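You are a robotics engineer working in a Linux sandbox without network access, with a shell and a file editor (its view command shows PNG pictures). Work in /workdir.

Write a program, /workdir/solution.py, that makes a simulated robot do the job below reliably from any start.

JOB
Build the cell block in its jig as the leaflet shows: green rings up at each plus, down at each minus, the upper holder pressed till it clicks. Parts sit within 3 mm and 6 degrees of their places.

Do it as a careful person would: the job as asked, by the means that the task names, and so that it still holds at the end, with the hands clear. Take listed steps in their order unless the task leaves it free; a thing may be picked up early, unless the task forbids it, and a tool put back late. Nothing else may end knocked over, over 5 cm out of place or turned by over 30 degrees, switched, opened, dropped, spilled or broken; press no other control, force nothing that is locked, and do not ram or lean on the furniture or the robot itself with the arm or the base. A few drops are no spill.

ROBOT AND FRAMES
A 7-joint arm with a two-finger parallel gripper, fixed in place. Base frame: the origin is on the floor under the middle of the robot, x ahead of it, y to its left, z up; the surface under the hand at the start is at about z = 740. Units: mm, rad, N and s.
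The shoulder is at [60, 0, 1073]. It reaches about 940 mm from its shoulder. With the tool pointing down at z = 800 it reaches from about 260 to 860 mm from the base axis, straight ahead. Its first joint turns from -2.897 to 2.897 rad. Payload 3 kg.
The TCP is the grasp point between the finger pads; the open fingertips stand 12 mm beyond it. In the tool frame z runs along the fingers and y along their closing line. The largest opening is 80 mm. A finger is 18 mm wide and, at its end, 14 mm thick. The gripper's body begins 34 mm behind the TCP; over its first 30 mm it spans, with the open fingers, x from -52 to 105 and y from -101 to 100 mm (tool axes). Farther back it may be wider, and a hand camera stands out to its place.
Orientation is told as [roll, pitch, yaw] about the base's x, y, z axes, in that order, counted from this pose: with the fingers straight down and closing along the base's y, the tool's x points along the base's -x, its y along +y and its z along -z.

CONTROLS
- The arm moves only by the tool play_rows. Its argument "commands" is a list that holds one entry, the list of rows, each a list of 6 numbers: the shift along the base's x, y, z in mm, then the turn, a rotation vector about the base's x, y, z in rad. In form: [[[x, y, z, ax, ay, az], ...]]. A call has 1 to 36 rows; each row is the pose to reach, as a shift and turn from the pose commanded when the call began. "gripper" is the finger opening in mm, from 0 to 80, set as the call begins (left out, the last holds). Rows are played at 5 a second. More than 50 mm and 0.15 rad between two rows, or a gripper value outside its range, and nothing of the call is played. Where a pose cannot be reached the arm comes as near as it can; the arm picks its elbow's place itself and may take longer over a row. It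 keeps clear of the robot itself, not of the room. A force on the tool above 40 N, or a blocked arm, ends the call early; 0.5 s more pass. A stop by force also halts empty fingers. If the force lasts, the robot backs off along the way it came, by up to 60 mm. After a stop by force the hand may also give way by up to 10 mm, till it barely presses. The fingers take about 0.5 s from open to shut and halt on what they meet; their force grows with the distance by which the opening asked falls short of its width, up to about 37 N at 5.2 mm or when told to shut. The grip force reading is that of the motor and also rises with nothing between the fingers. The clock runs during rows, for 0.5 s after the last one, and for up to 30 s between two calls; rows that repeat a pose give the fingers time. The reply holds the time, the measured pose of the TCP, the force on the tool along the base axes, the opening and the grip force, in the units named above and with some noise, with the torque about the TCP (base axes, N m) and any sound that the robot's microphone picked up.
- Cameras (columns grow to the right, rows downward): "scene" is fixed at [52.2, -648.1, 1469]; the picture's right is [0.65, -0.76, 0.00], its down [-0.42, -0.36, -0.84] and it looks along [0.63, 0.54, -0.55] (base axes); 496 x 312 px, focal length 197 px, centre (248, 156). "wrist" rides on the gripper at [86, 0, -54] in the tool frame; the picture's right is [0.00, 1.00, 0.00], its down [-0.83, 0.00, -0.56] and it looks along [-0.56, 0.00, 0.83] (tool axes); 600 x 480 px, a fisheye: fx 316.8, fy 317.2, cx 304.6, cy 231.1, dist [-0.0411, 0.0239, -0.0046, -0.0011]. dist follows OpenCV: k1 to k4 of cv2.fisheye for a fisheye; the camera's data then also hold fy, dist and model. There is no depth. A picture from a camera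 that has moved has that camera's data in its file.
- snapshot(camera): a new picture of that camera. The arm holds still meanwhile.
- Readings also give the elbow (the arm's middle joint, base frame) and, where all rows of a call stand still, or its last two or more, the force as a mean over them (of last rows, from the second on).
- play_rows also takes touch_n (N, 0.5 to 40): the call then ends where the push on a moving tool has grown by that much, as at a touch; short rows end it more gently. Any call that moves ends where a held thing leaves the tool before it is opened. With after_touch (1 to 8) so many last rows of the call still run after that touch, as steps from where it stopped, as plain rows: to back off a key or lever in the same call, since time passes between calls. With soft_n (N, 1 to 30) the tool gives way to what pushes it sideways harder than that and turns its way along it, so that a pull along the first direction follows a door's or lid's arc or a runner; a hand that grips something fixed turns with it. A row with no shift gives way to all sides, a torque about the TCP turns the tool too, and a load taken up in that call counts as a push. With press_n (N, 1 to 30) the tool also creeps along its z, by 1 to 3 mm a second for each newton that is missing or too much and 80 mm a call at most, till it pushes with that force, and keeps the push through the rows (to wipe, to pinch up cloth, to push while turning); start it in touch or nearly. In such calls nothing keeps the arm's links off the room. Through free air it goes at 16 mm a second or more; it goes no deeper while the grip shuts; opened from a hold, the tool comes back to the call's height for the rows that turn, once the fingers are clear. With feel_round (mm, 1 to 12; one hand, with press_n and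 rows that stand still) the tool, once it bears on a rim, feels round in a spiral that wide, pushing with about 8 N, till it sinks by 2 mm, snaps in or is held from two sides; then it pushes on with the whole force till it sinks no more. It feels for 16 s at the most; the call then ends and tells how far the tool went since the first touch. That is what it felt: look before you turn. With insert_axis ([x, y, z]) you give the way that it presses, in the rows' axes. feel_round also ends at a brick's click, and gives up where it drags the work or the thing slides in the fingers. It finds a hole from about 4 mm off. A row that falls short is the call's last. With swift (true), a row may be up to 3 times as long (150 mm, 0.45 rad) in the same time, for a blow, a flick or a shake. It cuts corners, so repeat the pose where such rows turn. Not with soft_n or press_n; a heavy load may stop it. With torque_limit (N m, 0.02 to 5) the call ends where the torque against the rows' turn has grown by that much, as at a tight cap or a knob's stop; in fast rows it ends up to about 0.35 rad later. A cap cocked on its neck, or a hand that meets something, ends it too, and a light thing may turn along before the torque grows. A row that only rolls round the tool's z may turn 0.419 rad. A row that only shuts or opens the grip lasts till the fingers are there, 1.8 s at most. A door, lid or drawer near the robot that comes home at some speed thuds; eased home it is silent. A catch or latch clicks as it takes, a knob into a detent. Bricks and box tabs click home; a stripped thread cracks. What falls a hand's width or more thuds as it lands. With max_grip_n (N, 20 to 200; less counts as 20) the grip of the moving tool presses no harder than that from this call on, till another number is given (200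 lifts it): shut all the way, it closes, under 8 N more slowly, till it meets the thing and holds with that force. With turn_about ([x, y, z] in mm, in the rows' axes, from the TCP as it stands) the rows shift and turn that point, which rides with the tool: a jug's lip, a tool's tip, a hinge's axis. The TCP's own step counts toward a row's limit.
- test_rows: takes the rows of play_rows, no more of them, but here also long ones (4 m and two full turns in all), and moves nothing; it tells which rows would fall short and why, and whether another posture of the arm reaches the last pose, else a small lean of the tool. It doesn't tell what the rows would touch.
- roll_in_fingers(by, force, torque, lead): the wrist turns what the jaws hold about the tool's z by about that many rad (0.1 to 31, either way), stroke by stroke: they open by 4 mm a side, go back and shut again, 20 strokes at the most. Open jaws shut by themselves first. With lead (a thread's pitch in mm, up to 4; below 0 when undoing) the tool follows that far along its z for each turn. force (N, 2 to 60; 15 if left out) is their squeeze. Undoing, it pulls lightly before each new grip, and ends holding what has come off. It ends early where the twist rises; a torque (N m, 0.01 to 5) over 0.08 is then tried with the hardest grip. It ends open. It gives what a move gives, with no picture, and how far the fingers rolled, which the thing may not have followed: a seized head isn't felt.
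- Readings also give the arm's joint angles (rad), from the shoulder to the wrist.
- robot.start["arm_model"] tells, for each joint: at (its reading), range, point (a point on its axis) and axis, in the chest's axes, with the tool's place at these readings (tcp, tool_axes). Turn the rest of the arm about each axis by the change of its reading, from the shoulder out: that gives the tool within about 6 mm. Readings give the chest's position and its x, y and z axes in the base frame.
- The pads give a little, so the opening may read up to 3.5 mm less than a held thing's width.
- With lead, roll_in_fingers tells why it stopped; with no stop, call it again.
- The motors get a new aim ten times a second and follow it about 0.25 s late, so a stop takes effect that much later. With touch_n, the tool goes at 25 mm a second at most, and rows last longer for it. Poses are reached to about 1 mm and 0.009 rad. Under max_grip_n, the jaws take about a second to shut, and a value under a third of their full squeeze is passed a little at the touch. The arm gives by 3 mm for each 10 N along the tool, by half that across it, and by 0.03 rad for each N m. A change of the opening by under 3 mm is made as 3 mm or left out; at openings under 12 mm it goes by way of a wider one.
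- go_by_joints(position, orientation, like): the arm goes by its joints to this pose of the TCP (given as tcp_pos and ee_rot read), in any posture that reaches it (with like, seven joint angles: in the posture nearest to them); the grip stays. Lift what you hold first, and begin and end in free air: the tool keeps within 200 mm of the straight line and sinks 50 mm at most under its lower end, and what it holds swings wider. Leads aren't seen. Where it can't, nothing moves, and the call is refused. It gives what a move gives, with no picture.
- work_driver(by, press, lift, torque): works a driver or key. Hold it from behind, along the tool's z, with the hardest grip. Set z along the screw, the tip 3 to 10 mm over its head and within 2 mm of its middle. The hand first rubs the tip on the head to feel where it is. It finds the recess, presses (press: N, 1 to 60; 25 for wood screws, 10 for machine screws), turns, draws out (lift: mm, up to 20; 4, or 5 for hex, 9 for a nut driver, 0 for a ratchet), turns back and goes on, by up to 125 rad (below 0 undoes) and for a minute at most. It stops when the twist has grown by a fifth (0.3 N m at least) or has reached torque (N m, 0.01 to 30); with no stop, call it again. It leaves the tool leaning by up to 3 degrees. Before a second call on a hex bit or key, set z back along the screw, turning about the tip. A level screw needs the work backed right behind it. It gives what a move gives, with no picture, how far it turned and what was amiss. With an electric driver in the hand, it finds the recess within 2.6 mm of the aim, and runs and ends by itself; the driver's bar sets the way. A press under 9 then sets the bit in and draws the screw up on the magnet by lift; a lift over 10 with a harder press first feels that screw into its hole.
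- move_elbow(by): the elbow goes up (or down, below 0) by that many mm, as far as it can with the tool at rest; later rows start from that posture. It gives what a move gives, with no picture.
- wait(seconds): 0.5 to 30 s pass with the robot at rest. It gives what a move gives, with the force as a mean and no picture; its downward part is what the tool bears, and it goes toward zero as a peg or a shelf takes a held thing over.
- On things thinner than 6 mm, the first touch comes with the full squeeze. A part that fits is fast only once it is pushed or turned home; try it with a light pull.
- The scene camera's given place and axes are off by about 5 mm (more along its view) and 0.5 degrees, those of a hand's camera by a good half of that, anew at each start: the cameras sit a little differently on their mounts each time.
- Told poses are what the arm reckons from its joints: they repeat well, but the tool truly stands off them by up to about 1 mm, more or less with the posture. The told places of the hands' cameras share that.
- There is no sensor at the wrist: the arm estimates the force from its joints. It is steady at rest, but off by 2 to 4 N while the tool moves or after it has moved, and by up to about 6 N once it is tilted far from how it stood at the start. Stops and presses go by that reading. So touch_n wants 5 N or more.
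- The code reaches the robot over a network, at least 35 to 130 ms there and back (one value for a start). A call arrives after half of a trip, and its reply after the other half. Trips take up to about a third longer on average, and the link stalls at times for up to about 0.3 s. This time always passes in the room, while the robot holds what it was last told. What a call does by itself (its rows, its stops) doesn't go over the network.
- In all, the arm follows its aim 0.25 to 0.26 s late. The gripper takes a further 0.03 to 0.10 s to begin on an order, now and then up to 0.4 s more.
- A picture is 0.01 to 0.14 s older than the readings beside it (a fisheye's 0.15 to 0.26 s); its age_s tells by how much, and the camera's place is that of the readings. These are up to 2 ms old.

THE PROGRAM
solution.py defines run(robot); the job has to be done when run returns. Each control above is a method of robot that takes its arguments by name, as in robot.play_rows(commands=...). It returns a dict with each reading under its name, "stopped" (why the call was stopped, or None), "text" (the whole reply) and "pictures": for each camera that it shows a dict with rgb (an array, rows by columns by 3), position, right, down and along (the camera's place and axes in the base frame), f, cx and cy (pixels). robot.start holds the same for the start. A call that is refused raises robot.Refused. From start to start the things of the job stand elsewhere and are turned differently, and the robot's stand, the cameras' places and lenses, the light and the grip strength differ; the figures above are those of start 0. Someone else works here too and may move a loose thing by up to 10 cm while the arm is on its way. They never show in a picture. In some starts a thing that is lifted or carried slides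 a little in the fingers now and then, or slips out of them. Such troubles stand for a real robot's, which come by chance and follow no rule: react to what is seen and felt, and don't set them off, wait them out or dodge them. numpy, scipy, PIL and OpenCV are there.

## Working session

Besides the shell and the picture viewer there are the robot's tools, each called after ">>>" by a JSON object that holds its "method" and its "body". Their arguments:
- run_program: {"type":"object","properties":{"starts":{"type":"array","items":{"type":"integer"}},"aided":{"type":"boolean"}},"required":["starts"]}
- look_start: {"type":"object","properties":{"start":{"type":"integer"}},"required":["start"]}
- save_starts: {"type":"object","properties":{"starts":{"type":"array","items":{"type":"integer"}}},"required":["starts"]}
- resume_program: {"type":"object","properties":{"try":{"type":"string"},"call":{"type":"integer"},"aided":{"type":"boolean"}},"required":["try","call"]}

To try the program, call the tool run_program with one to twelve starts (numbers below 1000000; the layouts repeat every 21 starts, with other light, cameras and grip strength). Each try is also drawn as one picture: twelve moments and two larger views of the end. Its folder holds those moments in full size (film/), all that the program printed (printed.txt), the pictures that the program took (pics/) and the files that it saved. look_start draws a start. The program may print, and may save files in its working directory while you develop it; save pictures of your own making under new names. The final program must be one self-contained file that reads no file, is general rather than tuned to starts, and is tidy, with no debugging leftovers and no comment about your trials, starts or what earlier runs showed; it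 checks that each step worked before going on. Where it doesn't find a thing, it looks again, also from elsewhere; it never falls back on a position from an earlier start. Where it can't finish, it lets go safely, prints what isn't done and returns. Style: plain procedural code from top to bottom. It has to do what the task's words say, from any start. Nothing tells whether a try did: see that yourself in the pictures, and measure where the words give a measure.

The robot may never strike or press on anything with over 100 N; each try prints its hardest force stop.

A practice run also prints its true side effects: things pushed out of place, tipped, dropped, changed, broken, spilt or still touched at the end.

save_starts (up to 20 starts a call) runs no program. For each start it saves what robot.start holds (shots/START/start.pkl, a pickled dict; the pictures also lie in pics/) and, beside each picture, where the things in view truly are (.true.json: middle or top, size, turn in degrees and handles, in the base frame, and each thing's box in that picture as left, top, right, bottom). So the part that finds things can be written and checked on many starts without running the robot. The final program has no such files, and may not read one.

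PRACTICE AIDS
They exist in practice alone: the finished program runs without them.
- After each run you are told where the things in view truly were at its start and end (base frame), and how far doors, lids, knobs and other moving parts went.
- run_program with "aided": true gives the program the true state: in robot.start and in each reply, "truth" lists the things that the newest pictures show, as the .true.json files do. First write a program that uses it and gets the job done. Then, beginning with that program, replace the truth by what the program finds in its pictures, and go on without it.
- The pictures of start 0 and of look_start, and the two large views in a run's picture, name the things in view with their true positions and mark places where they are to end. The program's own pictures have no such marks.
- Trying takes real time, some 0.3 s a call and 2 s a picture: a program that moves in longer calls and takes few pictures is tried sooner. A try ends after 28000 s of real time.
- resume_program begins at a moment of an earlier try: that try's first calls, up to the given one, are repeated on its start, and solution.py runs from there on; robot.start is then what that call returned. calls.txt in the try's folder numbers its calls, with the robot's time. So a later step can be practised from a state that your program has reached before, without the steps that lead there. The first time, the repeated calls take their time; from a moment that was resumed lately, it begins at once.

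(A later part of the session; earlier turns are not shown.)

View /workdir/dev/a.png

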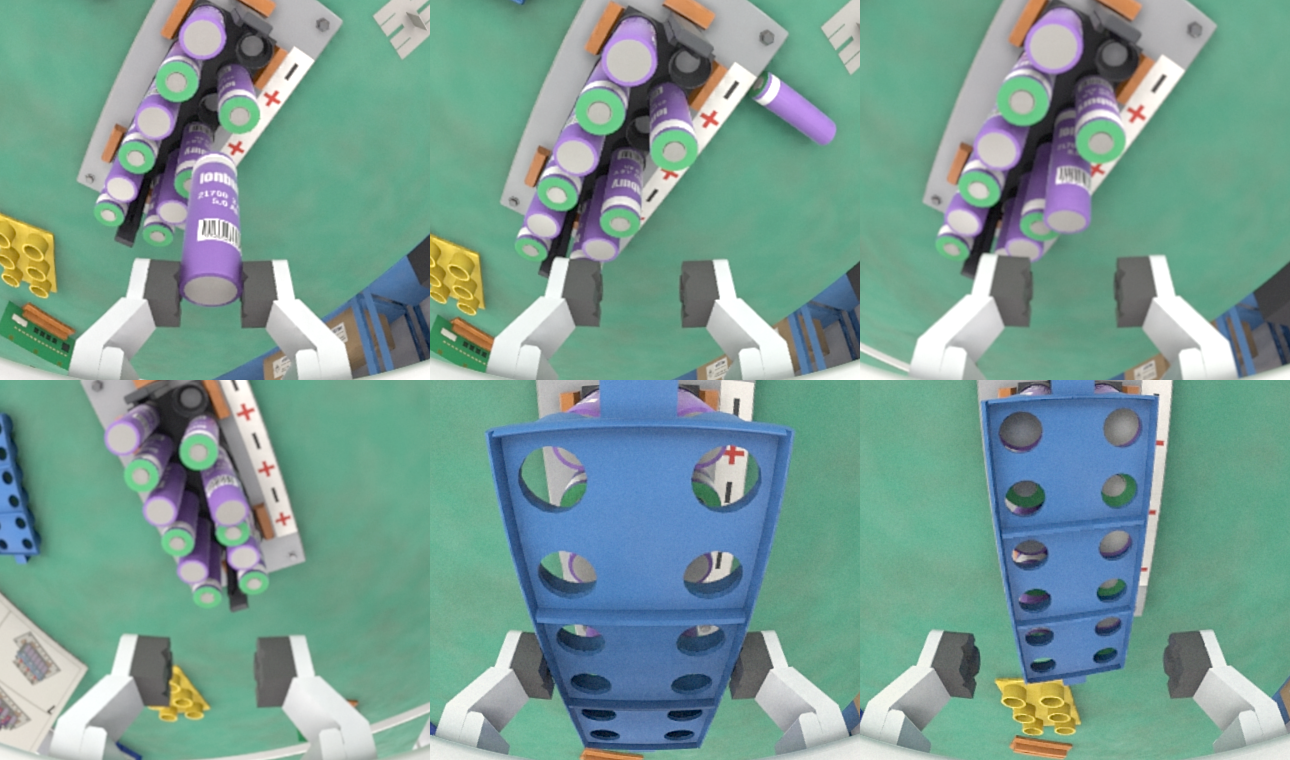

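```bash
cd /workdir && wc -l src/*.py && cat src/a_head.py src/b_pics.py src/c_models.py
```

```text
   94 src/a_head.py
   91 src/b_pics.py
   71 src/c_models.py
  200 src/d_fit.py
  133 src/e_arm.py
  134 src/f_find.py
  135 src/g_plan.py
  278 src/h_hand.py
  197 src/i_job.py
 1333 total
"""Build a 2 x 6 cell block in its jig, guided by the hand camera.

Lengths are in mm. A pose is a 4 x 4 matrix in the base frame.
"""
from itertools import product

import cv2
import numpy as np
from scipy.ndimage import gaussian_filter1d, maximum_filter, uniform_filter1d
from scipy.spatial.transform import Rotation

TABLE = 740.0
SHOULDER = np.array([60.0, 0.0, 1073.0])
FINGERS_DOWN = np.diag([-1.0, 1.0, -1.0])

# What the program knows: the robot, its last reading, the pose last commanded,
# the correction of the camera's mount, and the things on the bench.
S = {}


class Trouble(Exception):
    """A step did not work."""


# ---------------------------------------------------------------- poses

def pose(position=(0, 0, 0), rotation=np.eye(3)):
    T = np.eye(4)
    T[:3, :3], T[:3, 3] = rotation, position
    return T


def turn(axis, degrees):
    return Rotation.from_euler(axis, degrees, degrees=True).as_matrix()


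def flat(x, y, z, yaw=0.0):
    return pose((x, y, z), turn('z', yaw))


def nudge(step):
    """The pose of a shift (mm) and a rotation vector (degrees)."""
    return pose(step[:3], Rotation.from_rotvec(np.radians(step[3:])).as_matrix())


def as_step(T):
    return np.r_[T[:3, 3], np.degrees(Rotation.from_matrix(T[:3, :3]).as_rotvec())]


def inv(T):
    return np.linalg.inv(T)


def move(T, points):
    return np.asarray(points, float) @ T[:3, :3].T + T[:3, 3]


def raised(T, height):
    return pose((0, 0, height)) @ T


def turned(T, rotation, point):
    """T, turned about a point."""
    return pose(point, rotation) @ pose(-point) @ T


def levelled(T, height):
    return flat(T[0, 3], T[1, 3], height, yaw_of(T))


def yaw_of(T):
    return np.degrees(np.arctan2(T[1, 0], T[0, 0]))


def wrap(degrees, period=360):
    return (degrees + period / 2) % period - period / 2


def bearing(point):
    return np.degrees(np.arctan2(point[1] - SHOULDER[1], point[0] - SHOULDER[0]))


def radius(point):
    return np.hypot(point[0] - SHOULDER[0], point[1] - SHOULDER[1])


def polar(distance, azimuth, z):
    a = np.radians(azimuth)
    return np.array([SHOULDER[0] + distance * np.cos(a), SHOULDER[1] + distance * np.sin(a), z])


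def unit(v):
    return v / (np.linalg.norm(v, axis=-1, keepdims=True) + 1e-12)


# ---------------------------------------------------------------- pictures

# Colour classes, one bit each, so that they can be joined with |.
MAT, PURPLE, BLUE, ORANGE, YELLOW, RED, BLACK, GREY, RING, PCB, HIDDEN = (1 << i for i in range(11))
MAT_RGB = np.array([74.0, 140.0, 109.0])


def balance(rgb):
    """Scale the colours so that the bench mat looks the same in any light."""
    r, g, b = rgb[::4, ::4].reshape(-1, 3).T + 1.0
    mat = (g > 50) & (abs(r / g - 0.53) < 0.16) & (abs(b / g - 0.78) < 0.16)
    if mat.sum() > 400:
        S['gain'] = MAT_RGB / np.median(np.c_[r, g, b][mat], axis=0)
    return (rgb * S.get('gain', 1.0)).astype(np.float32)


def classify(rgb):
    h, s, v = cv2.split(cv2.cvtColor(cv2.GaussianBlur(rgb, (0, 0), 0.6), cv2.COLOR_RGB2HSV))
    rules = [((v < 85) & (s * v < 18), BLACK),
             (s < 0.2, GREY),
             ((h > 243) & (h < 320), PURPLE),
             ((h > 195) & (h <= 243), BLUE),
             ((h >= 320) | (h < 10), RED),
             (h < 36, ORANGE),
             (h < 75, YELLOW),
             ((s > 0.42) & (h < 145) & (v > 140), RING),
             ((s > 0.6) & (h < 152), PCB)]
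    return np.select(*zip(*rules), MAT).astype(np.uint16)


def camera_pose(picture):
    u, _, v = np.linalg.svd(np.array([picture[k] for k in ('right', 'down', 'along')], float).T)
    return pose(picture['position'], u @ v)


def project(points):
    """Pixels of points given in the fisheye camera's frame."""
    focal, middle, k = S['lens']
    r = np.hypot(points[..., 0], points[..., 1]) + 1e-9
    a = np.minimum(np.arctan2(r, points[..., 2]), 1.5)
    return middle + focal * points[..., :2] * (a * np.polyval(k, a * a) / r)[..., None]


def rays(pixels):
    """Directions, in the camera's frame, in which these pixels look."""
    focal, middle, k = S['lens']
    xy = (pixels - middle) / focal
    a = d = np.linalg.norm(xy, axis=-1, keepdims=True) + 1e-9
    for _ in range(6):
        a = d / np.polyval(k, a * a)
    return np.concatenate([xy * np.sin(a) / d, np.cos(a)], -1)


def learn_camera(picture, tool):
    """Note the lens, the camera's place on the tool, and where each pixel looks."""
    S['lens'] = (np.array([picture['f'], picture['fy']]), np.array([picture['cx'], picture['cy']]),
                 np.r_[picture['dist'][::-1], 1.0])
    S['mount'], S['mount error'] = inv(tool) @ camera_pose(picture), np.zeros(6)
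    rows, columns = picture['rgb'].shape[:2]
    S['rays'] = rays(np.dstack(np.meshgrid(np.arange(columns), np.arange(rows))).astype(float))


def make_view(picture, opening):
    """A picture with its colour classes; the hand and the dark corners count as hidden."""
    rgb = balance(picture['rgb'].astype(np.float32))
    label = classify(rgb)
    eye, d = S['mount'][:3, 3], S['rays'] @ S['mount'][:3, :3].T
    back = np.maximum(-d[..., 0], 1e-6)
    fingers = ((eye[2] + (eye[0] - 11) * d[..., 2] / back < 15)
               & ((eye[0] + 9) * abs(d[..., 1]) / back > opening / 2 - 3))
    label[fingers | (back > 2.6 * d[..., 2]) | (S['rays'][..., 2] < 0.5)] = HIDDEN
    label[[0, -1]] = label[:, [0, -1]] = HIDDEN
    return {'rgb': rgb, 'label': label, 'tool': camera_pose(picture) @ inv(S['mount'])}


def camera_of(view):
    return view['tool'] @ S['mount'] @ nudge(S['mount error'])


def labels_at(view, pixels):
    rows, columns = view['label'].shape
    return view['label'][np.clip(np.rint(pixels[..., 1]).astype(int), 0, rows - 1),
                         np.clip(np.rint(pixels[..., 0]).astype(int), 0, columns - 1)]



def colour_share(views, points, colours):
    """The share of these points, as far as the views show them, that has one of the colours."""
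    label = np.concatenate([labels_at(view, project(move(inv(camera_of(view)), points))) for view in views])
    return ((label & colours) > 0).sum() / max(1, (label != HIDDEN).sum())

# ---------------------------------------------------------------- shapes of the things

def prism(colour, outline, z0, z1):
    """A convex upright solid: its bounding planes, and points along its edges."""
    a = np.array(outline, float)
    b = np.roll(a, -1, 0)
    sides = np.c_[unit(b - a)[:, ::-1] * (1, -1), np.zeros(len(a))]
    up = np.array([0, 0, 1.0])
    edges = []
    for i, side in enumerate(sides):
        for p, q, other in (((*a[i], z1), (*b[i], z1), up), ((*a[i], z0), (*b[i], z0), -up),
                            ((*a[i], z0), (*a[i], z1), sides[i - 1])):
            p, q = np.array(p), np.array(q)
            count = max(1, int(np.linalg.norm(q - p) / 4))
            edges += [(p + (q - p) * (k + 0.5) / count, unit(q - p), side, other) for k in range(count)]
    return {'colour': colour, 'outline': a, 'z': (z0, z1), 'edges': np.array(edges),
            'normals': np.vstack([sides, up, -up]), 'offsets': np.r_[(sides[:, :2] * a).sum(1), z1, -z0]}


def box(colour, x0, x1, y0, y1, z0, z1):
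    (x0, x1), (y0, y1) = sorted((x0, x1)), sorted((y0, y1))
    return prism(colour, [(x0, y0), (x1, y0), (x1, y1), (x0, y1)], z0, z1)


def rod(colour, x, y, r, z0, z1):
    a = np.arange(24) * np.pi / 12
    return prism(colour, np.c_[np.cos(a), np.sin(a)] * r * 1.005 + (x, y), z0, z1)


BOTH = (-1, 1)
COLUMNS = (np.arange(6) - 2.5) * 24.5
SOCKETS = [(u, v) for v in (17.5, -17.5) for u in COLUMNS]
POCKETS = (-49.0, 0.0, 49.0)
MARKS_AT = -52.0
SLEEVE = PURPLE | BLUE | RED

# The block's frame has x along its rows and y away from the jig's strip of marks.
# A cell's z points to its plus end.
SHAPES = {
    'jig': [box(GREY, -115, 115, -61.5, 54.9, -8, 0)]
    + [box(ORANGE, s * 40.4, s * 72.5, t * 31.1, t * 40.4, 0, 7.3) for s in BOTH for t in BOTH]
    + [box(ORANGE, s * 84.3, s * 95.4, -14, 14, 0, 8) for s in BOTH],
    'lower holder': [box(BLACK, -73.7, 73.7, -29.9, 29.9, 0, 1.8)]
    + [rod(BLACK, u, v, 11.8, 1.8, 15.3) for u, v in SOCKETS]
    + [box(BLACK, s * 77.5, s * 82.4, -6.9, 6.9, 0, 72.2) for s in BOTH]
    + [box(BLACK, s * 73.7, s * 77.5, -6.9, 6.9, 0, 60.2) for s in BOTH],
    'upper holder': [box(BLUE, -73.5, 73.5, -29.6, 29.6, 9.4, 11.7), box(BLUE, -86.2, 86.2, -7, 7, 9.4, 11.7)]
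    + [box(BLUE, -73.5, 73.5, s * 28.7, s * 29.6, 11.7, 14.5) for s in BOTH]
    + [box(BLUE, s * 72.6, s * 73.5, -28.7, 28.7, 11.7, 14.5) for s in BOTH]
    + [box(BLUE, s * 84, s * 86.2, -7, 7, 1, 9.4) for s in BOTH]
    + [rod(BLUE, u, v, 12.1, 0, 9.4) for u, v in SOCKETS],
    'cell': [rod(SLEEVE, 0, 0, 10.45, -35, 25.3), rod(GREY, 0, 0, 10.5, 25.3, 32),
             rod(SLEEVE, 0, 0, 10.5, 32, 34.8), rod(GREY, 0, 0, 8.3, -35.2, -35),
             rod(RING, 0, 0, 9.9, 34.8, 34.9), rod(GREY, 0, 0, 5.1, 34.9, 35)],
    'board': [box(PCB, -76.9, 76.9, -0.8, 0.8, 0, 65.8)]
    + [box(GREY, s * 33, s * 60, s * -3.5, s * -0.8, 18.2, 28.1) for s in BOTH]
    + [box(BLACK, s * -60, s * -44, s * -2.3, s * -0.8, 16.2, 32) for s in BOTH]
    + [box(BLACK, s * (x - 4.5), s * (x + 4.5), s * -2.3, s * -0.8, 18, 28)
       for s in BOTH for x in (-27.4, -14.4, -1.5, 11.5)],
    'stand': [box(ORANGE, -49.7, 49.7, -30, 30, 0, 6), box(ORANGE, -45.3, 45.3, -11.7, 11.7, 6, 18.5)],
    'plate': [box(GREY, -22.5, 22.5, -27, 27, 0, 0.4), box(GREY, -7, 7, -0.3, 0.3, 0.4, 20)],
    'caddy': [box(YELLOW, -66, 66, -43, 43, 0, 6)]
    + [rod(YELLOW, x, y, 14, 6, 24) for x in (-46, 0, 46) for y in (-23, 23)],
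    'leaflet': [box(GREY, -215, 215, 0, 40, 0, 300)],
}


def thing(kind, T):
    return {'kind': kind, 'pose': T}
```

```bash
cd /workdir && cat src/d_fit.py src/e_arm.py
```

```text
# ---------------------------------------------------------------- measuring poses

def first_hits(things, eye, directions):
    """Distance and colour of the first solid on each ray."""
    distance, colour = np.full(len(directions), np.inf), np.zeros(len(directions), int)
    for item in things:
        back = inv(item['pose'])
        o, d = move(back, eye), directions @ back[:3, :3].T
        for part in SHAPES[item['kind']]:
            along = d @ part['normals'].T + 1e-12
            t = (part['offsets'] - part['normals'] @ o) / along
            enter = np.where(along < 0, t, 0).max(1)
            hit = (enter < np.where(along > 0, t, np.inf).min(1)) & (enter < distance)
            distance[hit], colour[hit] = enter[hit], part['colour']
    return distance, colour


def outline(view, item, scene):
    """Points of a thing where its colour should meet another in this view, with the edge's normal."""
    parts = SHAPES[item['kind']]
    edges = np.vstack([part['edges'] for part in parts])
    colour = np.concatenate([np.full(len(part['edges']), part['colour']) for part in parts])
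    camera = camera_of(view)
    seen = inv(camera) @ item['pose']
    sight = inv(seen)[:3, 3] - edges[:, 0]
    keep = (sight * edges[:, 2]).sum(1) * (sight * edges[:, 3]).sum(1) < 0
    keep &= labels_at(view, project(move(seen, edges[:, 0]))) != HIDDEN
    if item['kind'] == 'jig':
        keep &= edges[:, 0, 2] > -1
    edges, colour, sight = edges[keep], colour[keep], sight[keep]
    points = edges[:, 0]
    pixels = project(move(seen, points))
    outward = np.cross(edges[:, 1], sight)
    outward *= np.sign((outward * (edges[:, 2] + edges[:, 3])).sum(1))[:, None]
    normals = unit(project(move(seen, points + 0.1 * edges[:, 1])) - pixels)[:, ::-1] * (1, -1)
    normals *= np.sign((normals * (project(move(seen, points + 0.1 * unit(outward))) - pixels)).sum(1))[:, None]
    probes = np.vstack([pixels + k * normals for k in (-1.5, 0.3, 2.5)])
    distance, met = first_hits(scene, camera[:3, 3], rays(probes) @ camera[:3, :3].T)
    distance, same = distance.reshape(3, -1), met.reshape(3, -1) == colour
    keep = same[0] & ~same[1:].any(0) & (distance[1] > np.linalg.norm(sight, axis=1) - 3)
    return points[keep], pixels[keep], normals[keep], colour[keep]


def find_edges(view, pixels, normals, colour, reach):
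    """How far out along each normal the colour really ends (pixels), and whether it does.

    Mere shading of the thing's own colour counts little.
    """
    s = np.arange(-reach - 3, reach + 3.01, 0.25)
    line = (pixels[:, None] + s[:, None] * normals[:, None]).astype(np.float32)
    beside = (normals[:, None, ::-1] * (1, -1)).astype(np.float32)
    rgb = sum(cv2.remap(view['rgb'], line + k * beside, None, cv2.INTER_CUBIC) for k in (-1, 0, 1)) / 3
    label = labels_at(view, line)
    inside = ((label & colour[:, None]) > 0).astype(float)
    own = unit((rgb * inside[..., None]).sum(1))[:, None] * np.where(colour == BLACK, 0, 0.85)[:, None, None]
    change = gaussian_filter1d(rgb, 2.5, axis=1, order=1) * 4
    slope = np.linalg.norm(change - unit(own) * (change * own).sum(2, keepdims=True), axis=2)
    inside = uniform_filter1d(inside, 7, axis=1)
    gate = np.clip(inside[:, 4:-20] - inside[:, 20:-4], 0, 1)
    peak = (slope[:, 12:-12] >= slope[:, 11:-13]) & (slope[:, 12:-12] >= slope[:, 13:-11])
    merit = peak * gate * np.sqrt(slope[:, 12:-12]) * np.exp(-0.5 * (s[12:-12] / reach) ** 2)
    i, k = np.arange(len(pixels)), merit.argmax(1)
    a, b, c = (slope[i, k + 12 + j] for j in (-1, 0, 1))
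    found = (merit[i, k] > 0) & (gate[i, k] > 0.4) & (b > 3) & (label[i, k + 24] != HIDDEN)
    return s[k + 12] + 0.125 * (a - c) / np.minimum(a - 2 * b + c, -1e-6), found


def fit(item, views, spread, others=(), reaches=(8, 5, 3, 2), pivot=np.eye(4), mount_spread=np.zeros(6), joined=()):
    """Fit a thing's outline to the views; returns its pose and the share of the outline that matches.

    The spreads say how far the pose (in the frame `pivot` of the thing) and the camera's mount may be off.
    The `joined` things move with it, and their outlines count too.
    """
    start, spreads = item['pose'] @ pivot, np.r_[spread, mount_spread]
    free, x, mount, share = np.flatnonzero(spreads), np.zeros(12), S['mount error'], 0.0
    group = [item, *joined]
    others = [other for other in others if not any(other is member for member in group)]
    offsets = [inv(item['pose']) @ member['pose'] for member in group]

    def placed(x):
        S['mount error'] = mount + x[6:]
        return start @ nudge(x[:6]) @ inv(pivot)

    for reach in reaches:
        matches, expected = [], 0
        moved = [thing(member['kind'], placed(x) @ offset) for member, offset in zip(group, offsets)]
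        for view, (member, offset) in product(views, zip(moved, offsets)):
            points, pixels, normals, colour = outline(view, member, moved + others)
            expected += len(points)
            if len(points):
                out, ok = find_edges(view, pixels, normals, colour, reach)
                matches.append((view, move(offset, points[ok]), (pixels + out[:, None] * normals)[ok], normals[ok]))
        count = sum(len(match[1]) for match in matches)
        if count < 8:
            return item['pose'], 0.0

        def errors(x):
            T = placed(x)
            return np.concatenate([((project(move(inv(camera_of(view)) @ T, points)) - pixels) * normals).sum(1)
                                   for view, points, pixels, normals in matches])

        for _ in range(5):
            e = errors(x)
            J = np.array([(errors(x + 0.01 * np.eye(12)[k]) - e) / 0.01 for k in free]).T
            w = min(1, 30 * len(views) / count) / 0.3 ** 2 / (1 + (e / (0.25 * reach)) ** 2)
            prior = 1 / spreads[free] ** 2
            x[free] -= np.linalg.solve(J.T @ (w[:, None] * J) + np.diag(prior), J.T @ (w * e) + prior * x[free])
        share = (abs(errors(x)) < 1.2).sum() / expected
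    return placed(x), share


# ---------------------------------------------------------------- searching

GRID = 2.0


def plan_view(views, middle, half, z):
    """The level z as the views agree on it: a function from colours to a map of their share."""
    x, y = np.meshgrid(*(m + np.arange(-half, half + 1, GRID) for m in middle[:2]))
    points = np.dstack([x, y, np.full_like(x, z)])
    shares = {}
    for view in views:
        camera = camera_of(view)
        down = (camera[2, 3] - z) / np.linalg.norm(points - camera[:3, 3], axis=2)
        near = down > 0.45
        label = labels_at(view, project(move(inv(camera), points[near])))
        for colour in np.unique(label[label != HIDDEN]):
            shares.setdefault(colour, np.zeros(x.shape, np.float32))[near] += (label == colour) * down[near] ** 3
    total = sum(shares.values()) + np.full(x.shape, 0.01, np.float32)
    return points, lambda colours: sum(share for colour, share in shares.items() if colour & colours) / total


def stencil(shapes, yaw, size):
    """A mask of these outlines, turned by yaw, with weights that add up to one."""
    mask = np.zeros((4 * size, 4 * size), np.uint8)
    for shape, value in shapes:
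        corners = shape['outline'] @ turn('z', yaw)[:2, :2].T * 4 / GRID + 2 * size - 0.5
        cv2.fillConvexPoly(mask, np.rint(corners).astype(np.int32), value)
    mask = cv2.resize(mask.astype(np.float32), (size, size), interpolation=cv2.INTER_AREA)
    return mask / mask.sum()


def patch(colours, weight, shapes, holes=()):
    return colours, weight, [(shape, 1) for shape in shapes] + [(hole, 0) for hole in holes]


def slab(x, y):
    return box(0, -x, x, -y, y, 0, 1)


def disc(r, x=0.0, y=0.0):
    return rod(0, x, y, r, 0, 1)


def blot(colours, x, y):
    """A rectangle of a colour, with something else around it."""
    return [patch(colours, 1, [slab(x - 2, y - 2)]), patch(colours, -1, [slab(x + 10, y + 10)], [slab(x + 3, y + 3)])]


# How things look from above: the level to look at, the turns to try, and patches of colour.
PATTERNS = {
    'jig': (TABLE + 10, range(0, 360, 4),
            [patch(ORANGE, 0.5, SHAPES['jig'][1:]),
             patch(GREY | RED, 0.5, [box(0, -111, 111, -59, 52, 0, 1)], [slab(96, 41)]),
             patch(GREY | RED, -0.5, [box(0, -124, 124, -71, 64, 0, 1)], [box(0, -116, 116, -63, 56, 0, 1)]),
             patch(RED, 1, [box(0, -70, 70, MARKS_AT - 6, MARKS_AT + 6, 0, 1)])]),
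    'lower holder': (TABLE + 8, range(0, 180, 4), blot(BLACK, 76, 30)),
    'upper holder': (TABLE + 10, range(0, 180, 4), blot(BLUE, 76, 30)),
    'stand': (TABLE + 10, range(0, 180, 5), blot(ORANGE, 47, 22)),
    'plate': (TABLE, range(0, 180, 6), blot(GREY, 22.5, 27)),
    'caddy': (TABLE + 6, range(0, 180, 5), blot(YELLOW, 66, 43)),
    'leaflet': (TABLE, range(0, 360, 3),
                [patch(GREY, 1, [box(0, -205, 205, 4, 40, 0, 1)]),
                 patch(GREY, -1, [box(0, -205, 205, -16, -4, 0, 1)]),
                 patch(GREY, -0.5, [box(0, s * 222, s * 250, 0, 20, 0, 1) for s in BOTH])]),
    'plus end': (TABLE + 73, [0], [patch(RING, 1, [disc(9.5)], [disc(5.5)]), patch(GREY, 0.3, [disc(3.5)]),
                                   patch(RING, -1, [disc(17)], [disc(13)])]),
    'minus end': (TABLE + 73, [0], [patch(GREY, 0.8, [disc(7)]), patch(PURPLE, 0.5, [disc(11)], [disc(8.5)]),
                                    patch(GREY, -1, [disc(14)], [disc(11)])]),
    'lying cell': (TABLE + 11, range(0, 180, 6), blot(PURPLE, 35, 10)),
}


def search(views, name, middle, half, least):
    """Places within `half` of `middle` that match a pattern, best first: (score, x, y, yaw)."""
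    z, yaws, patches = PATTERNS[name]
    extent = max(np.linalg.norm(shape['outline'], axis=1).max() for _, _, shapes in patches for shape, _ in shapes)
    size = 2 * int(extent / GRID) + 3
    points, share = plan_view(views, middle, half + extent, z)
    maps = [np.asarray(share(colours), np.float32) for colours, _, _ in patches]
    best, best_yaw = np.full(points.shape[:2], -1.0), np.zeros(points.shape[:2])
    for yaw in yaws:
        score = sum(weight * cv2.filter2D(image, -1, stencil(shapes, yaw, size))
                    for image, (_, weight, shapes) in zip(maps, patches))
        best_yaw[score > best], best = yaw, np.maximum(best, score)
    peaks = (best > least) & (best == maximum_filter(best, size // 2))
    peaks &= (abs(points[..., :2] - middle[:2]) <= half).all(2)
    return sorted(zip(best[peaks], points[peaks, 0], points[peaks, 1], best_yaw[peaks]), reverse=True)


# ---------------------------------------------------------------- the arm

CRUISE = 920.0


def tool_pose(position, yaw, lean=(0, 0)):
    """Fingers down, turned by yaw, then leant by a level rotation vector (degrees)."""
    return pose(position, nudge([0, 0, 0, *lean, 0])[:3, :3] @ turn('z', yaw) @ FINGERS_DOWN)


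def angles_of(T):
    """The yaw and lean of a tool pose; the yaw is counted the way the wrist can turn."""
    axis = np.cross((0, 0, -1), T[:3, 2])
    lean = unit(axis)[:2] * np.degrees(np.arctan2(np.linalg.norm(axis), -T[2, 2]))
    yaw = yaw_of(nudge([0, 0, 0, *-lean, 0])[:3, :3] @ T[:3, :3] @ FINGERS_DOWN)
    middle = bearing(T[:3, 3]) + 45
    return np.r_[middle + wrap(yaw - middle), lean]


def reach_left(T):
    """How much farther the arm could stretch at this pose."""
    z = T[:3, 2]
    wrist = T[:3, 3] - 207 * z - SHOULDER
    along = wrist @ z
    return 719 - np.hypot(along, np.linalg.norm(wrist - along * z) - 88)


def note(reply):
    S['reading'] = reply
    S['heard'] |= set(str(reply.get('heard')).replace(',', ' ').split())
    S['tool'] = pose(reply['tcp_pos'], Rotation.from_euler('xyz', reply['ee_rot']).as_matrix() @ FINGERS_DOWN)


def leg(a, b, pace):
    """Poses along a straight way from a to b, with a soft start and end; pace is in mm per row."""
    qa, qb = np.r_[a[:3, 3], angles_of(a)], np.r_[b[:3, 3], angles_of(b)]
    change = qb - qa
    count = int(max(np.linalg.norm(change[:3]) / pace, (abs(change[3]) + np.linalg.norm(change[4:])) / 6) + 1)
    t = np.arange(1, count + 1) / count
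    t = t - 0.35 * np.sin(2 * np.pi * t) / (2 * np.pi)
    return [tool_pose(q[:3], q[3], q[4:]) for q in qa + t[:, None] * change]


def follow(path, **options):
    """Play these tool poses; returns why the arm stopped early, if it did."""
    while path:
        rows = []
        for T in path[:36]:
            rotation = Rotation.from_matrix(T[:3, :3] @ S['aim'][:3, :3].T).as_rotvec()
            if np.linalg.norm(rotation) > 2.8:
                break
            rows.append([float(x) for x in np.r_[T[:3, 3] - S['aim'][:3, 3], rotation]])
        note(S['robot'].play_rows(commands=[rows], **options))
        S['aim'], path = path[len(rows) - 1], path[len(rows):]
        stopped = S['reading']['stopped'] or ('out of reach' if 'out of reach' in S['reading']['text'] else None)
        if stopped:
            S['aim'] = S['tool']
            if 'left the tool' in stopped and S['held'] is not None:
                item, S['held'] = S['held'], None
                raise Trouble(f"the {item['kind']} slipped out of the fingers")
            return stopped
    return None


def glide(*targets, pace=34, **options):
    """Go through free air by way of these poses, and come to rest."""
    path = [S['aim']]
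    for T in targets:
        path += leg(path[-1], T, pace)
    stopped = follow(path[1:] + [path[-1]] * 2, **options)
    if stopped:
        raise Trouble(f'the arm stopped: {stopped}')


def aloft(T):
    """The pose above T, drawn in from the back of the bench, where the hand can turn and cruise."""
    p = T[:3, 3]
    return pose(polar(min(radius(p), 680), bearing(p), max(p[2], CRUISE)), T[:3, :3])


def above(T):
    return raised(T, max(0, CRUISE - T[2, 3]))


def travel(T, **options):
    """Go up, across and down to T."""
    here = S['aim']
    if np.linalg.norm(as_step(inv(here) @ T)[3:]) < 25 and min(here[2, 3], T[2, 3]) >= CRUISE:
        glide(T, **options)
    else:
        glide(above(here), aloft(here), aloft(T), above(T), T, **options)


def settle(T, within=0.25):
    """Correct the arm's small errors until the measured pose is T."""
    for _ in range(4):
        error = as_step(inv(S['tool']) @ T)
        if np.linalg.norm(error[:2]) < within and abs(error[2]) < 2 * within and abs(error[3:]).max() < within:
            break
        glide(S['aim'] @ nudge(0.7 * error))
    S['aim'] = T


def fingers(opening, **options):
    """Set the fingers, and return the opening at which they come to rest."""
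    follow([S['aim']] * 4, gripper=float(opening), **options)
    return S['reading']['opening']


def look():
    return make_view(S['robot'].snapshot(camera='wrist')['pictures']['wrist'], S['reading']['opening'])


def look_from(T, **options):
    travel(T, **options)
    return look()


def facing(target, yaw, distance, slant=0.0, lean=(0, 0)):
    """The tool pose whose camera is `distance` from the target, which it sees `slant` off the fingers' line."""
    T = tool_pose((0, 0, 0), yaw, lean)
    sight = np.array([-np.sin(np.radians(slant)), 0, np.cos(np.radians(slant))])
    return pose(target - T[:3, :3] @ (S['mount'][:3, 3] + distance * sight), T[:3, :3])



def within_reach(T):
    """T, drawn toward the robot as far as the arm needs."""
    for _ in range(40):
        if reach_left(T) < 8:
            T = pose(polar(radius(T[:3, 3]) - 10, bearing(T[:3, 3]), T[2, 3]), T[:3, :3])
    return T
```

```bash
cd /workdir && cat src/f_find.py src/g_plan.py
```

```text
# ---------------------------------------------------------------- finding the things

def find_jig(view):
    views = [view]
    start = bearing(S['tool'][:3, 3])
    for azimuth in (0, -35, 35, None):
        for _, x, y, yaw in search(views, 'jig', polar(450, start / 2, 0), 550, 0.55):
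            T, share = fit(thing('jig', flat(x, y, TABLE + 8.2, yaw)), views[-1:], [8, 8, 0, 0, 0, 4])
            if share > 0.35:
                return thing('jig', T)
        if azimuth is not None:
            views.append(look_from(tool_pose(polar(480, azimuth, 1040), azimuth)))
    raise Trouble('the jig was not found')


def calibrate(jig):
    """Look at the jig from several sides, and solve for its pose and the camera's true mount."""
    middle, ahead = jig['pose'][:3, 3], yaw_of(jig['pose']) + 90
    views = [look_from(facing(middle, ahead + yaw, distance, slant))
             for yaw, distance, slant in ((-80, 270, 22), (0, 330, 30), (0, 250, 0), (90, 270, 22), (170, 270, 15))]
    jig['pose'], share = fit(jig, views, [8, 8, 0.2, 0.15, 0.15, 3], reaches=(8, 5, 3, 2, 2),
                             mount_spread=[3, 3, 3, 0.7, 0.7, 0.7])
    if share < 0.5:
        raise Trouble('the jig could not be measured')
    return views


def read_marks(jig, views):
    """The sign of each column: 1 where the jig's strip has a red plus, else -1."""
    cross = np.array([(0, 0, 0), (3, 0, 0), (-3, 0, 0), (0, 3, 0), (0, -3, 0)])
    shares = [colour_share(views, move(jig['pose'], cross + (u, MARKS_AT, 0)), RED) for u in COLUMNS]
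    debug('marks', np.array(shares))
    return [1 if share > max(shares) / 2 else -1 for share in shares]


def survey(jig):
    """Pictures of the whole bench."""
    middle = bearing(jig['pose'][:3, 3])
    stops = [(480, a) for a in (38, -18, -48)] + [(720, a) for a in (-50, -29, -8, 13, 34)]
    views = []
    for distance, azimuth in stops:
        T = tool_pose(polar(distance, middle + azimuth, 1020), middle + azimuth)
        glide(T)
        views.append(look())
    return views


def known(kind, placed=None):
    return [item for item in S['things'] if item['kind'] == kind and placed in (None, 'placed' in item)]


def nearby(item, distance=170):
    """The other things that may hide this one."""
    return [other for other in S['things'] if other is not item and other['kind'] != 'leaflet'
            and np.linalg.norm(other['pose'][:2, 3] - item['pose'][:2, 3]) < distance]


def best_views(views, point, count=3):
    """The views that show a point from nearest by."""
    showing = [view for view in views if labels_at(view, project(move(inv(camera_of(view)), point))) != HIDDEN]
    return sorted(showing, key=lambda view: np.linalg.norm(camera_of(view)[:3, 3] - point))[:count]


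def end_up(item):
    """1 for a thing the right way up, -1 for one upside down, 0 for one on its side."""
    return int(round(item['pose'][2, 2] / 1.4))


def refit(item, views, shift=4.0, rise=0.6, reaches=(8, 5, 3, 2), joined=(), may_turn=True):
    """Fit a thing that rests on something: it is free to shift and turn, hardly to rise, and not to tilt."""
    spin = 0 if not may_turn or (item['kind'] == 'cell' and end_up(item)) else shift
    return fit(item, views, [shift, shift, rise, 0, 0, spin], nearby(item), reaches,
               pose(rotation=item['pose'][:3, :3].T), joined=joined)


def guesses(pattern, x, y, yaw):
    """The kind of thing and the poses that a match of a pattern stands for."""
    if pattern.endswith('end'):
        in_caddy = any((abs(move(inv(caddy['pose']), (x, y, TABLE))) < (66, 43, 9)).all() for caddy in known('caddy'))
        return 'cell', [pose((x, y, TABLE + 35 + 6 * in_caddy), turn('x', 0 if pattern == 'plus end' else 180))]
    if pattern == 'lying cell':
        return 'cell', [flat(x, y, TABLE + 10.5, yaw + a) @ pose(rotation=turn('y', 90)) for a in (0, 180)]
    if pattern == 'stand':
        return 'board', [flat(x, y, TABLE + 7.5, yaw) @ pose((u, v, 0)) for u in (0, -20, 20) for v in (-17, 0, 17)]
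    return pattern, [flat(x, y, TABLE, yaw)]


def add_things(pattern, views, wanted, least):
    """Add up to `wanted` things that match a pattern and whose outline confirms it."""
    jig = S['jig']['pose']
    if wanted <= 0:
        return
    for _, x, y, yaw in search(views, pattern, polar(600, bearing(jig[:3, 3]) - 8, 0), 640, least)[:wanted + 8]:
        u, v, _ = move(inv(jig), (x, y, 0))
        if wanted <= 0 or radius((x, y)) > 1000 or (abs(u) < 80 and abs(v) < 32):
            continue
        kind, poses = guesses(pattern, x, y, yaw)
        showing = best_views(views, poses[0][:3, 3])
        T, share = max((refit(thing(kind, T), showing) for T in poses), key=lambda result: result[1])
        if share > 0.4 and all(np.linalg.norm(T[:2, 3] - other['pose'][:2, 3]) > 15 for other in known(kind)):
            S['things'].append(thing(kind, T))
            wanted -= 1


def take_stock():
    """Survey the bench and list anew all that is not yet built in."""
    jig = S['jig']
    views = S['survey'] = survey(jig)
    S['things'] = [item for item in S['things'] if 'placed' in item]
    S['things'] += [thing('leaflet', flat(x, y, TABLE, yaw) @ pose(rotation=turn('x', -30))) for _, x, y, yaw
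                    in search(views, 'leaflet', polar(850, bearing(jig['pose'][:3, 3]) - 5, 0), 200, 0.6)[:1]]
    add_things('caddy', views, 2, 0.4)
    for pattern, least in (('plus end', 0.42), ('minus end', 0.6), ('lying cell', 0.25)):
        add_things(pattern, views, 12 - len(known('cell')), least)
    for pattern, kind, count in (('lower holder',) * 2 + (1,), ('upper holder',) * 2 + (1,),
                                 ('stand', 'board', 1), ('plate', 'plate', 3)):
        add_things(pattern, views, count - len(known(kind)), 0.45)
    for board in known('board', placed=False):
        S['stand'] = thing('stand', raised(board['pose'], -7.5))
    S['things'] += [S['stand']] if 'stand' in S else []


def free_spot(without):
    """A place on the bare mat, in easy reach and far from the other things."""
    middle = bearing(S['jig']['pose'][:3, 3])
    around = np.array([(x, y, 0) for x in range(-100, 101, 25) for y in range(-100, 101, 25)])

    def merit(spot):
        room = np.linalg.norm(obstacles(spot, without)[:, :2] - spot[:2], axis=1).min(initial=170)
        bare = colour_share(best_views(S['survey'], spot, 1) or S['survey'], spot + around, MAT)
        return room + 200 * bare - abs(radius(spot) - 560) / 5 - abs(bearing(spot) - middle) / 2

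    return max((polar(r, middle + a, TABLE) for r in range(440, 681, 40) for a in range(-42, 43, 6)), key=merit)

# ---------------------------------------------------------------- choosing a grasp

def cloud(kind):
    """Points that fill a thing's shape."""
    clouds = S.setdefault('clouds', {})
    if kind not in clouds:
        points = []
        for part in SHAPES[kind]:
            low, high = np.r_[part['outline'].min(0), part['z'][0]], np.r_[part['outline'].max(0), part['z'][1]]
            axes = [np.linspace(a, b, int((b - a) / 9) + 2) for a, b in zip(low, high)]
            grid = np.stack(np.meshgrid(*axes), -1).reshape(-1, 3)
            edges = part['edges'][:, 0]
            points += [grid[(grid @ part['normals'].T <= part['offsets'] + 0.01).all(1)],
                       edges[(edges[:, 2] > high[2] - 0.01) | (np.arange(len(edges)) % 5 == 0)]]
        clouds[kind] = np.vstack(points)
    return clouds[kind]


def obstacles(middle, *without):
    points = np.vstack([move(item['pose'], cloud(item['kind'])) for item in S['things']
                        if not any(item is other for other in without)])
    return points[np.linalg.norm(points[:, :2] - middle[:2], axis=1) < 330]


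def clearance(T, opening, points):
    """The least distance of fingers, hand, camera and wrist from these points and from the bench."""
    y = opening / 2
    boxes = np.array([[(-9, y, -3), (9, y + 14, 12)], [(-10, y, -34), (10, y + 22, -3)],
                      [(-52, -101, -260), (52, 101, -34)], [(52, -35, -120), (105, 35, -34)]], float)
    wrist = 88 * unit(move(inv(T), SHOULDER) * (1, 1, 0)) - (0, 0, 207)
    lowest = T[2, 3] + np.minimum(boxes[:, 0] * T[2, :3], boxes[:, 1] * T[2, :3]).sum(1).min()
    p = move(inv(T), points[points[:, 2] > lowest - 12])
    gaps = [np.linalg.norm(p - wrist, axis=1).min(initial=82) - 70]
    p[:, 1] = abs(p[:, 1])
    gaps += [np.linalg.norm(np.maximum(np.maximum(low - p, p - high), 0), axis=1).min(initial=12) for low, high in boxes]
    return min(*gaps, 4 * (lowest - TABLE))


def grasp(item, point, yaw, tilt, width, room=12, cost=0.0, drop=0.0, roll=0.0, twist=0.0):
    """A way to hold a thing: the tool at a point, tilted about the fingers' closing line.

    `drop` is how far over its seat the thing has to be let go. With `roll` or `twist` the fingers
    stand askew to the thing, and swing it round by that much as they close.
    """
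    T = tool_pose(point, yaw) @ pose(rotation=turn('y', tilt))
    return {'grip': inv(T) @ item['pose'], 'width': width, 'drop': drop,
            'opening': min(80, width + room + (abs(roll) + abs(twist)) / 2),
            'skew': turn('ZXZ', [yaw + twist, roll, -yaw]),
            'cost': cost + abs(tilt) / 2 + abs(twist) + 2 * abs(roll)}


def tool_on(item, hold):
    """Where the tool has to be for this grasp."""
    T = item['pose'] @ inv(hold['grip'])
    return turned(T, hold['skew'], T[:3, 3])


def either_way(largest, steps=(0, 7, 14, 22, 30, 37, 43, 50)):
    return sorted({side * angle for angle in steps for side in BOTH if angle <= largest})


def cell_grasps(cell, roughly):
    middle, axis = cell['pose'][:3, 3], cell['pose'][:3, 2]
    if end_up(cell):
        top, yaws = middle + 35 * end_up(cell) * axis, range(0, 360, 15)
        return ([grasp(cell, top - (0, 0, depth), yaw, tilt, 21, cost=8 - depth, roll=roll)
                 for depth in (8, 0) for yaw in yaws for tilt in either_way(50 if roughly else 30)
                 for roll in either_way(24 * roughly, (0, 12, 24))]
                + [grasp(cell, top + (0, 0, 3.5), yaw, 0, 21, cost=25, drop=8.5) for yaw in yaws if not roughly])
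    along = np.degrees(np.arctan2(axis[1], axis[0]))
    across = [grasp(cell, middle + x * axis + (0, 0, 6 + abs(tilt) / 30 + high), along + a, tilt, 21,
                    cost=abs(x) / 10 + 3 * high, twist=twist)
              for x in (0, 30, -30) for a in (0, 180) for tilt in either_way(43) for high in (0, 3.5)
              for twist in either_way(30, (0, 15, 30))]
    return across + [grasp(cell, middle + (0, 0, 6 + abs(tilt) / 30), along + a, tilt, 70, cost=15)
                     for a in (90, 270) for tilt in either_way(43)]


def grasps(item, roughly=False):
    """Ways to hold a thing for building it in or, `roughly`, just for bringing it nearer."""
    T, kind = item['pose'], item['kind']
    yaw = yaw_of(T)
    if kind == 'cell':
        return cell_grasps(item, roughly)
    if kind == 'lower holder':
        return [grasp(item, move(T, (x, 0, 74.5 + abs(tilt) / 12)), yaw + a, tilt, 4.6, 18)
                for x in (80, -80) for a in (90, 270) for tilt in either_way(43 if roughly else 14)]
    if kind == 'upper holder':
        return [grasp(item, move(T, (x, 0, 14.5 + abs(tilt) / 15)), yaw + a, tilt, 59.5, cost=abs(x) / 3)
                for x in either_way(49 * roughly, (0, 24.5, 49)) for a in (0, 180)
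                for tilt in either_way(37 if roughly else 22)]
    if kind == 'plate':
        return [grasp(item, move(T, (0, 0, 15 + abs(tilt) / 12)), yaw + a, tilt, 14 if a % 180 else 0.6,
                      cost=a % 180 / 6, room=16, twist=twist)
                for a in range(0, 360, 90 if roughly else 180) for tilt in either_way(43 if roughly else 30)
                for twist in either_way(30 * (roughly and a % 180 == 0), (0, 15, 30))]
    if not roughly:
        return [grasp(item, move(T, (0, 0, 67)), yaw + a, 0, 1.6, 18, drop=16) for a in (0, 180)]
    return [grasp(item, move(T, (x, 0, 66 + abs(tilt) / 12)), yaw + a, tilt, 1.6, 18, abs(x) / 6 + 2 * abs(twist),
                  twist=twist)
            for x in either_way(70, (0, 25, 50, 70)) for a in (0, 180) for tilt in either_way(50)
            for twist in either_way(25, (0, 7, 14, 20, 25))]


def rating(T, opening, points):
    """What it costs to put the hand at T; infinite where it cannot go."""
    wrist = angles_of(T)[0] - bearing(T[:3, 3])
    if T[2, 2] > -0.6 or abs(wrist - 45) > 150 or min(reach_left(T), reach_left(above(T))) < 8:
        return np.inf
    gap = clearance(T, opening, points)
    return np.inf if gap < 1.2 else 40 / gap + abs(wrist - 30) / 60


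def best_seat(hold, seats, points):
    """Of the poses that a held thing may end in, the one that suits the hand best: (cost, pose)."""
    return min(((rating(raised(seat, hold['drop'] + 1.5) @ inv(hold['grip']), hold['width'] + 6, points), seat)
                for seat in seats), key=lambda option: option[0])


def choose_grasp(item, seats, options, ignoring=()):
    """The best grasp that serves both for picking a thing up and for setting it on one of the seats."""
    here, there = obstacles(item['pose'][:3, 3], item, *ignoring), obstacles(seats[0][:3, 3], item)
    own = move(item['pose'], cloud(item['kind']))
    best, choice = np.inf, None
    for hold in sorted(options, key=lambda hold: hold['cost']):
        if hold['cost'] + 6 > best:
            break
        cost = hold['cost'] + rating(tool_on(item, hold), hold['opening'], here)
        if cost + 3 < best and clearance(tool_on(item, hold), hold['opening'], own) > 1.2:
            cost += best_seat(hold, seats, there)[0]
            if cost < best:
                best, choice = cost, hold
    return choice
```

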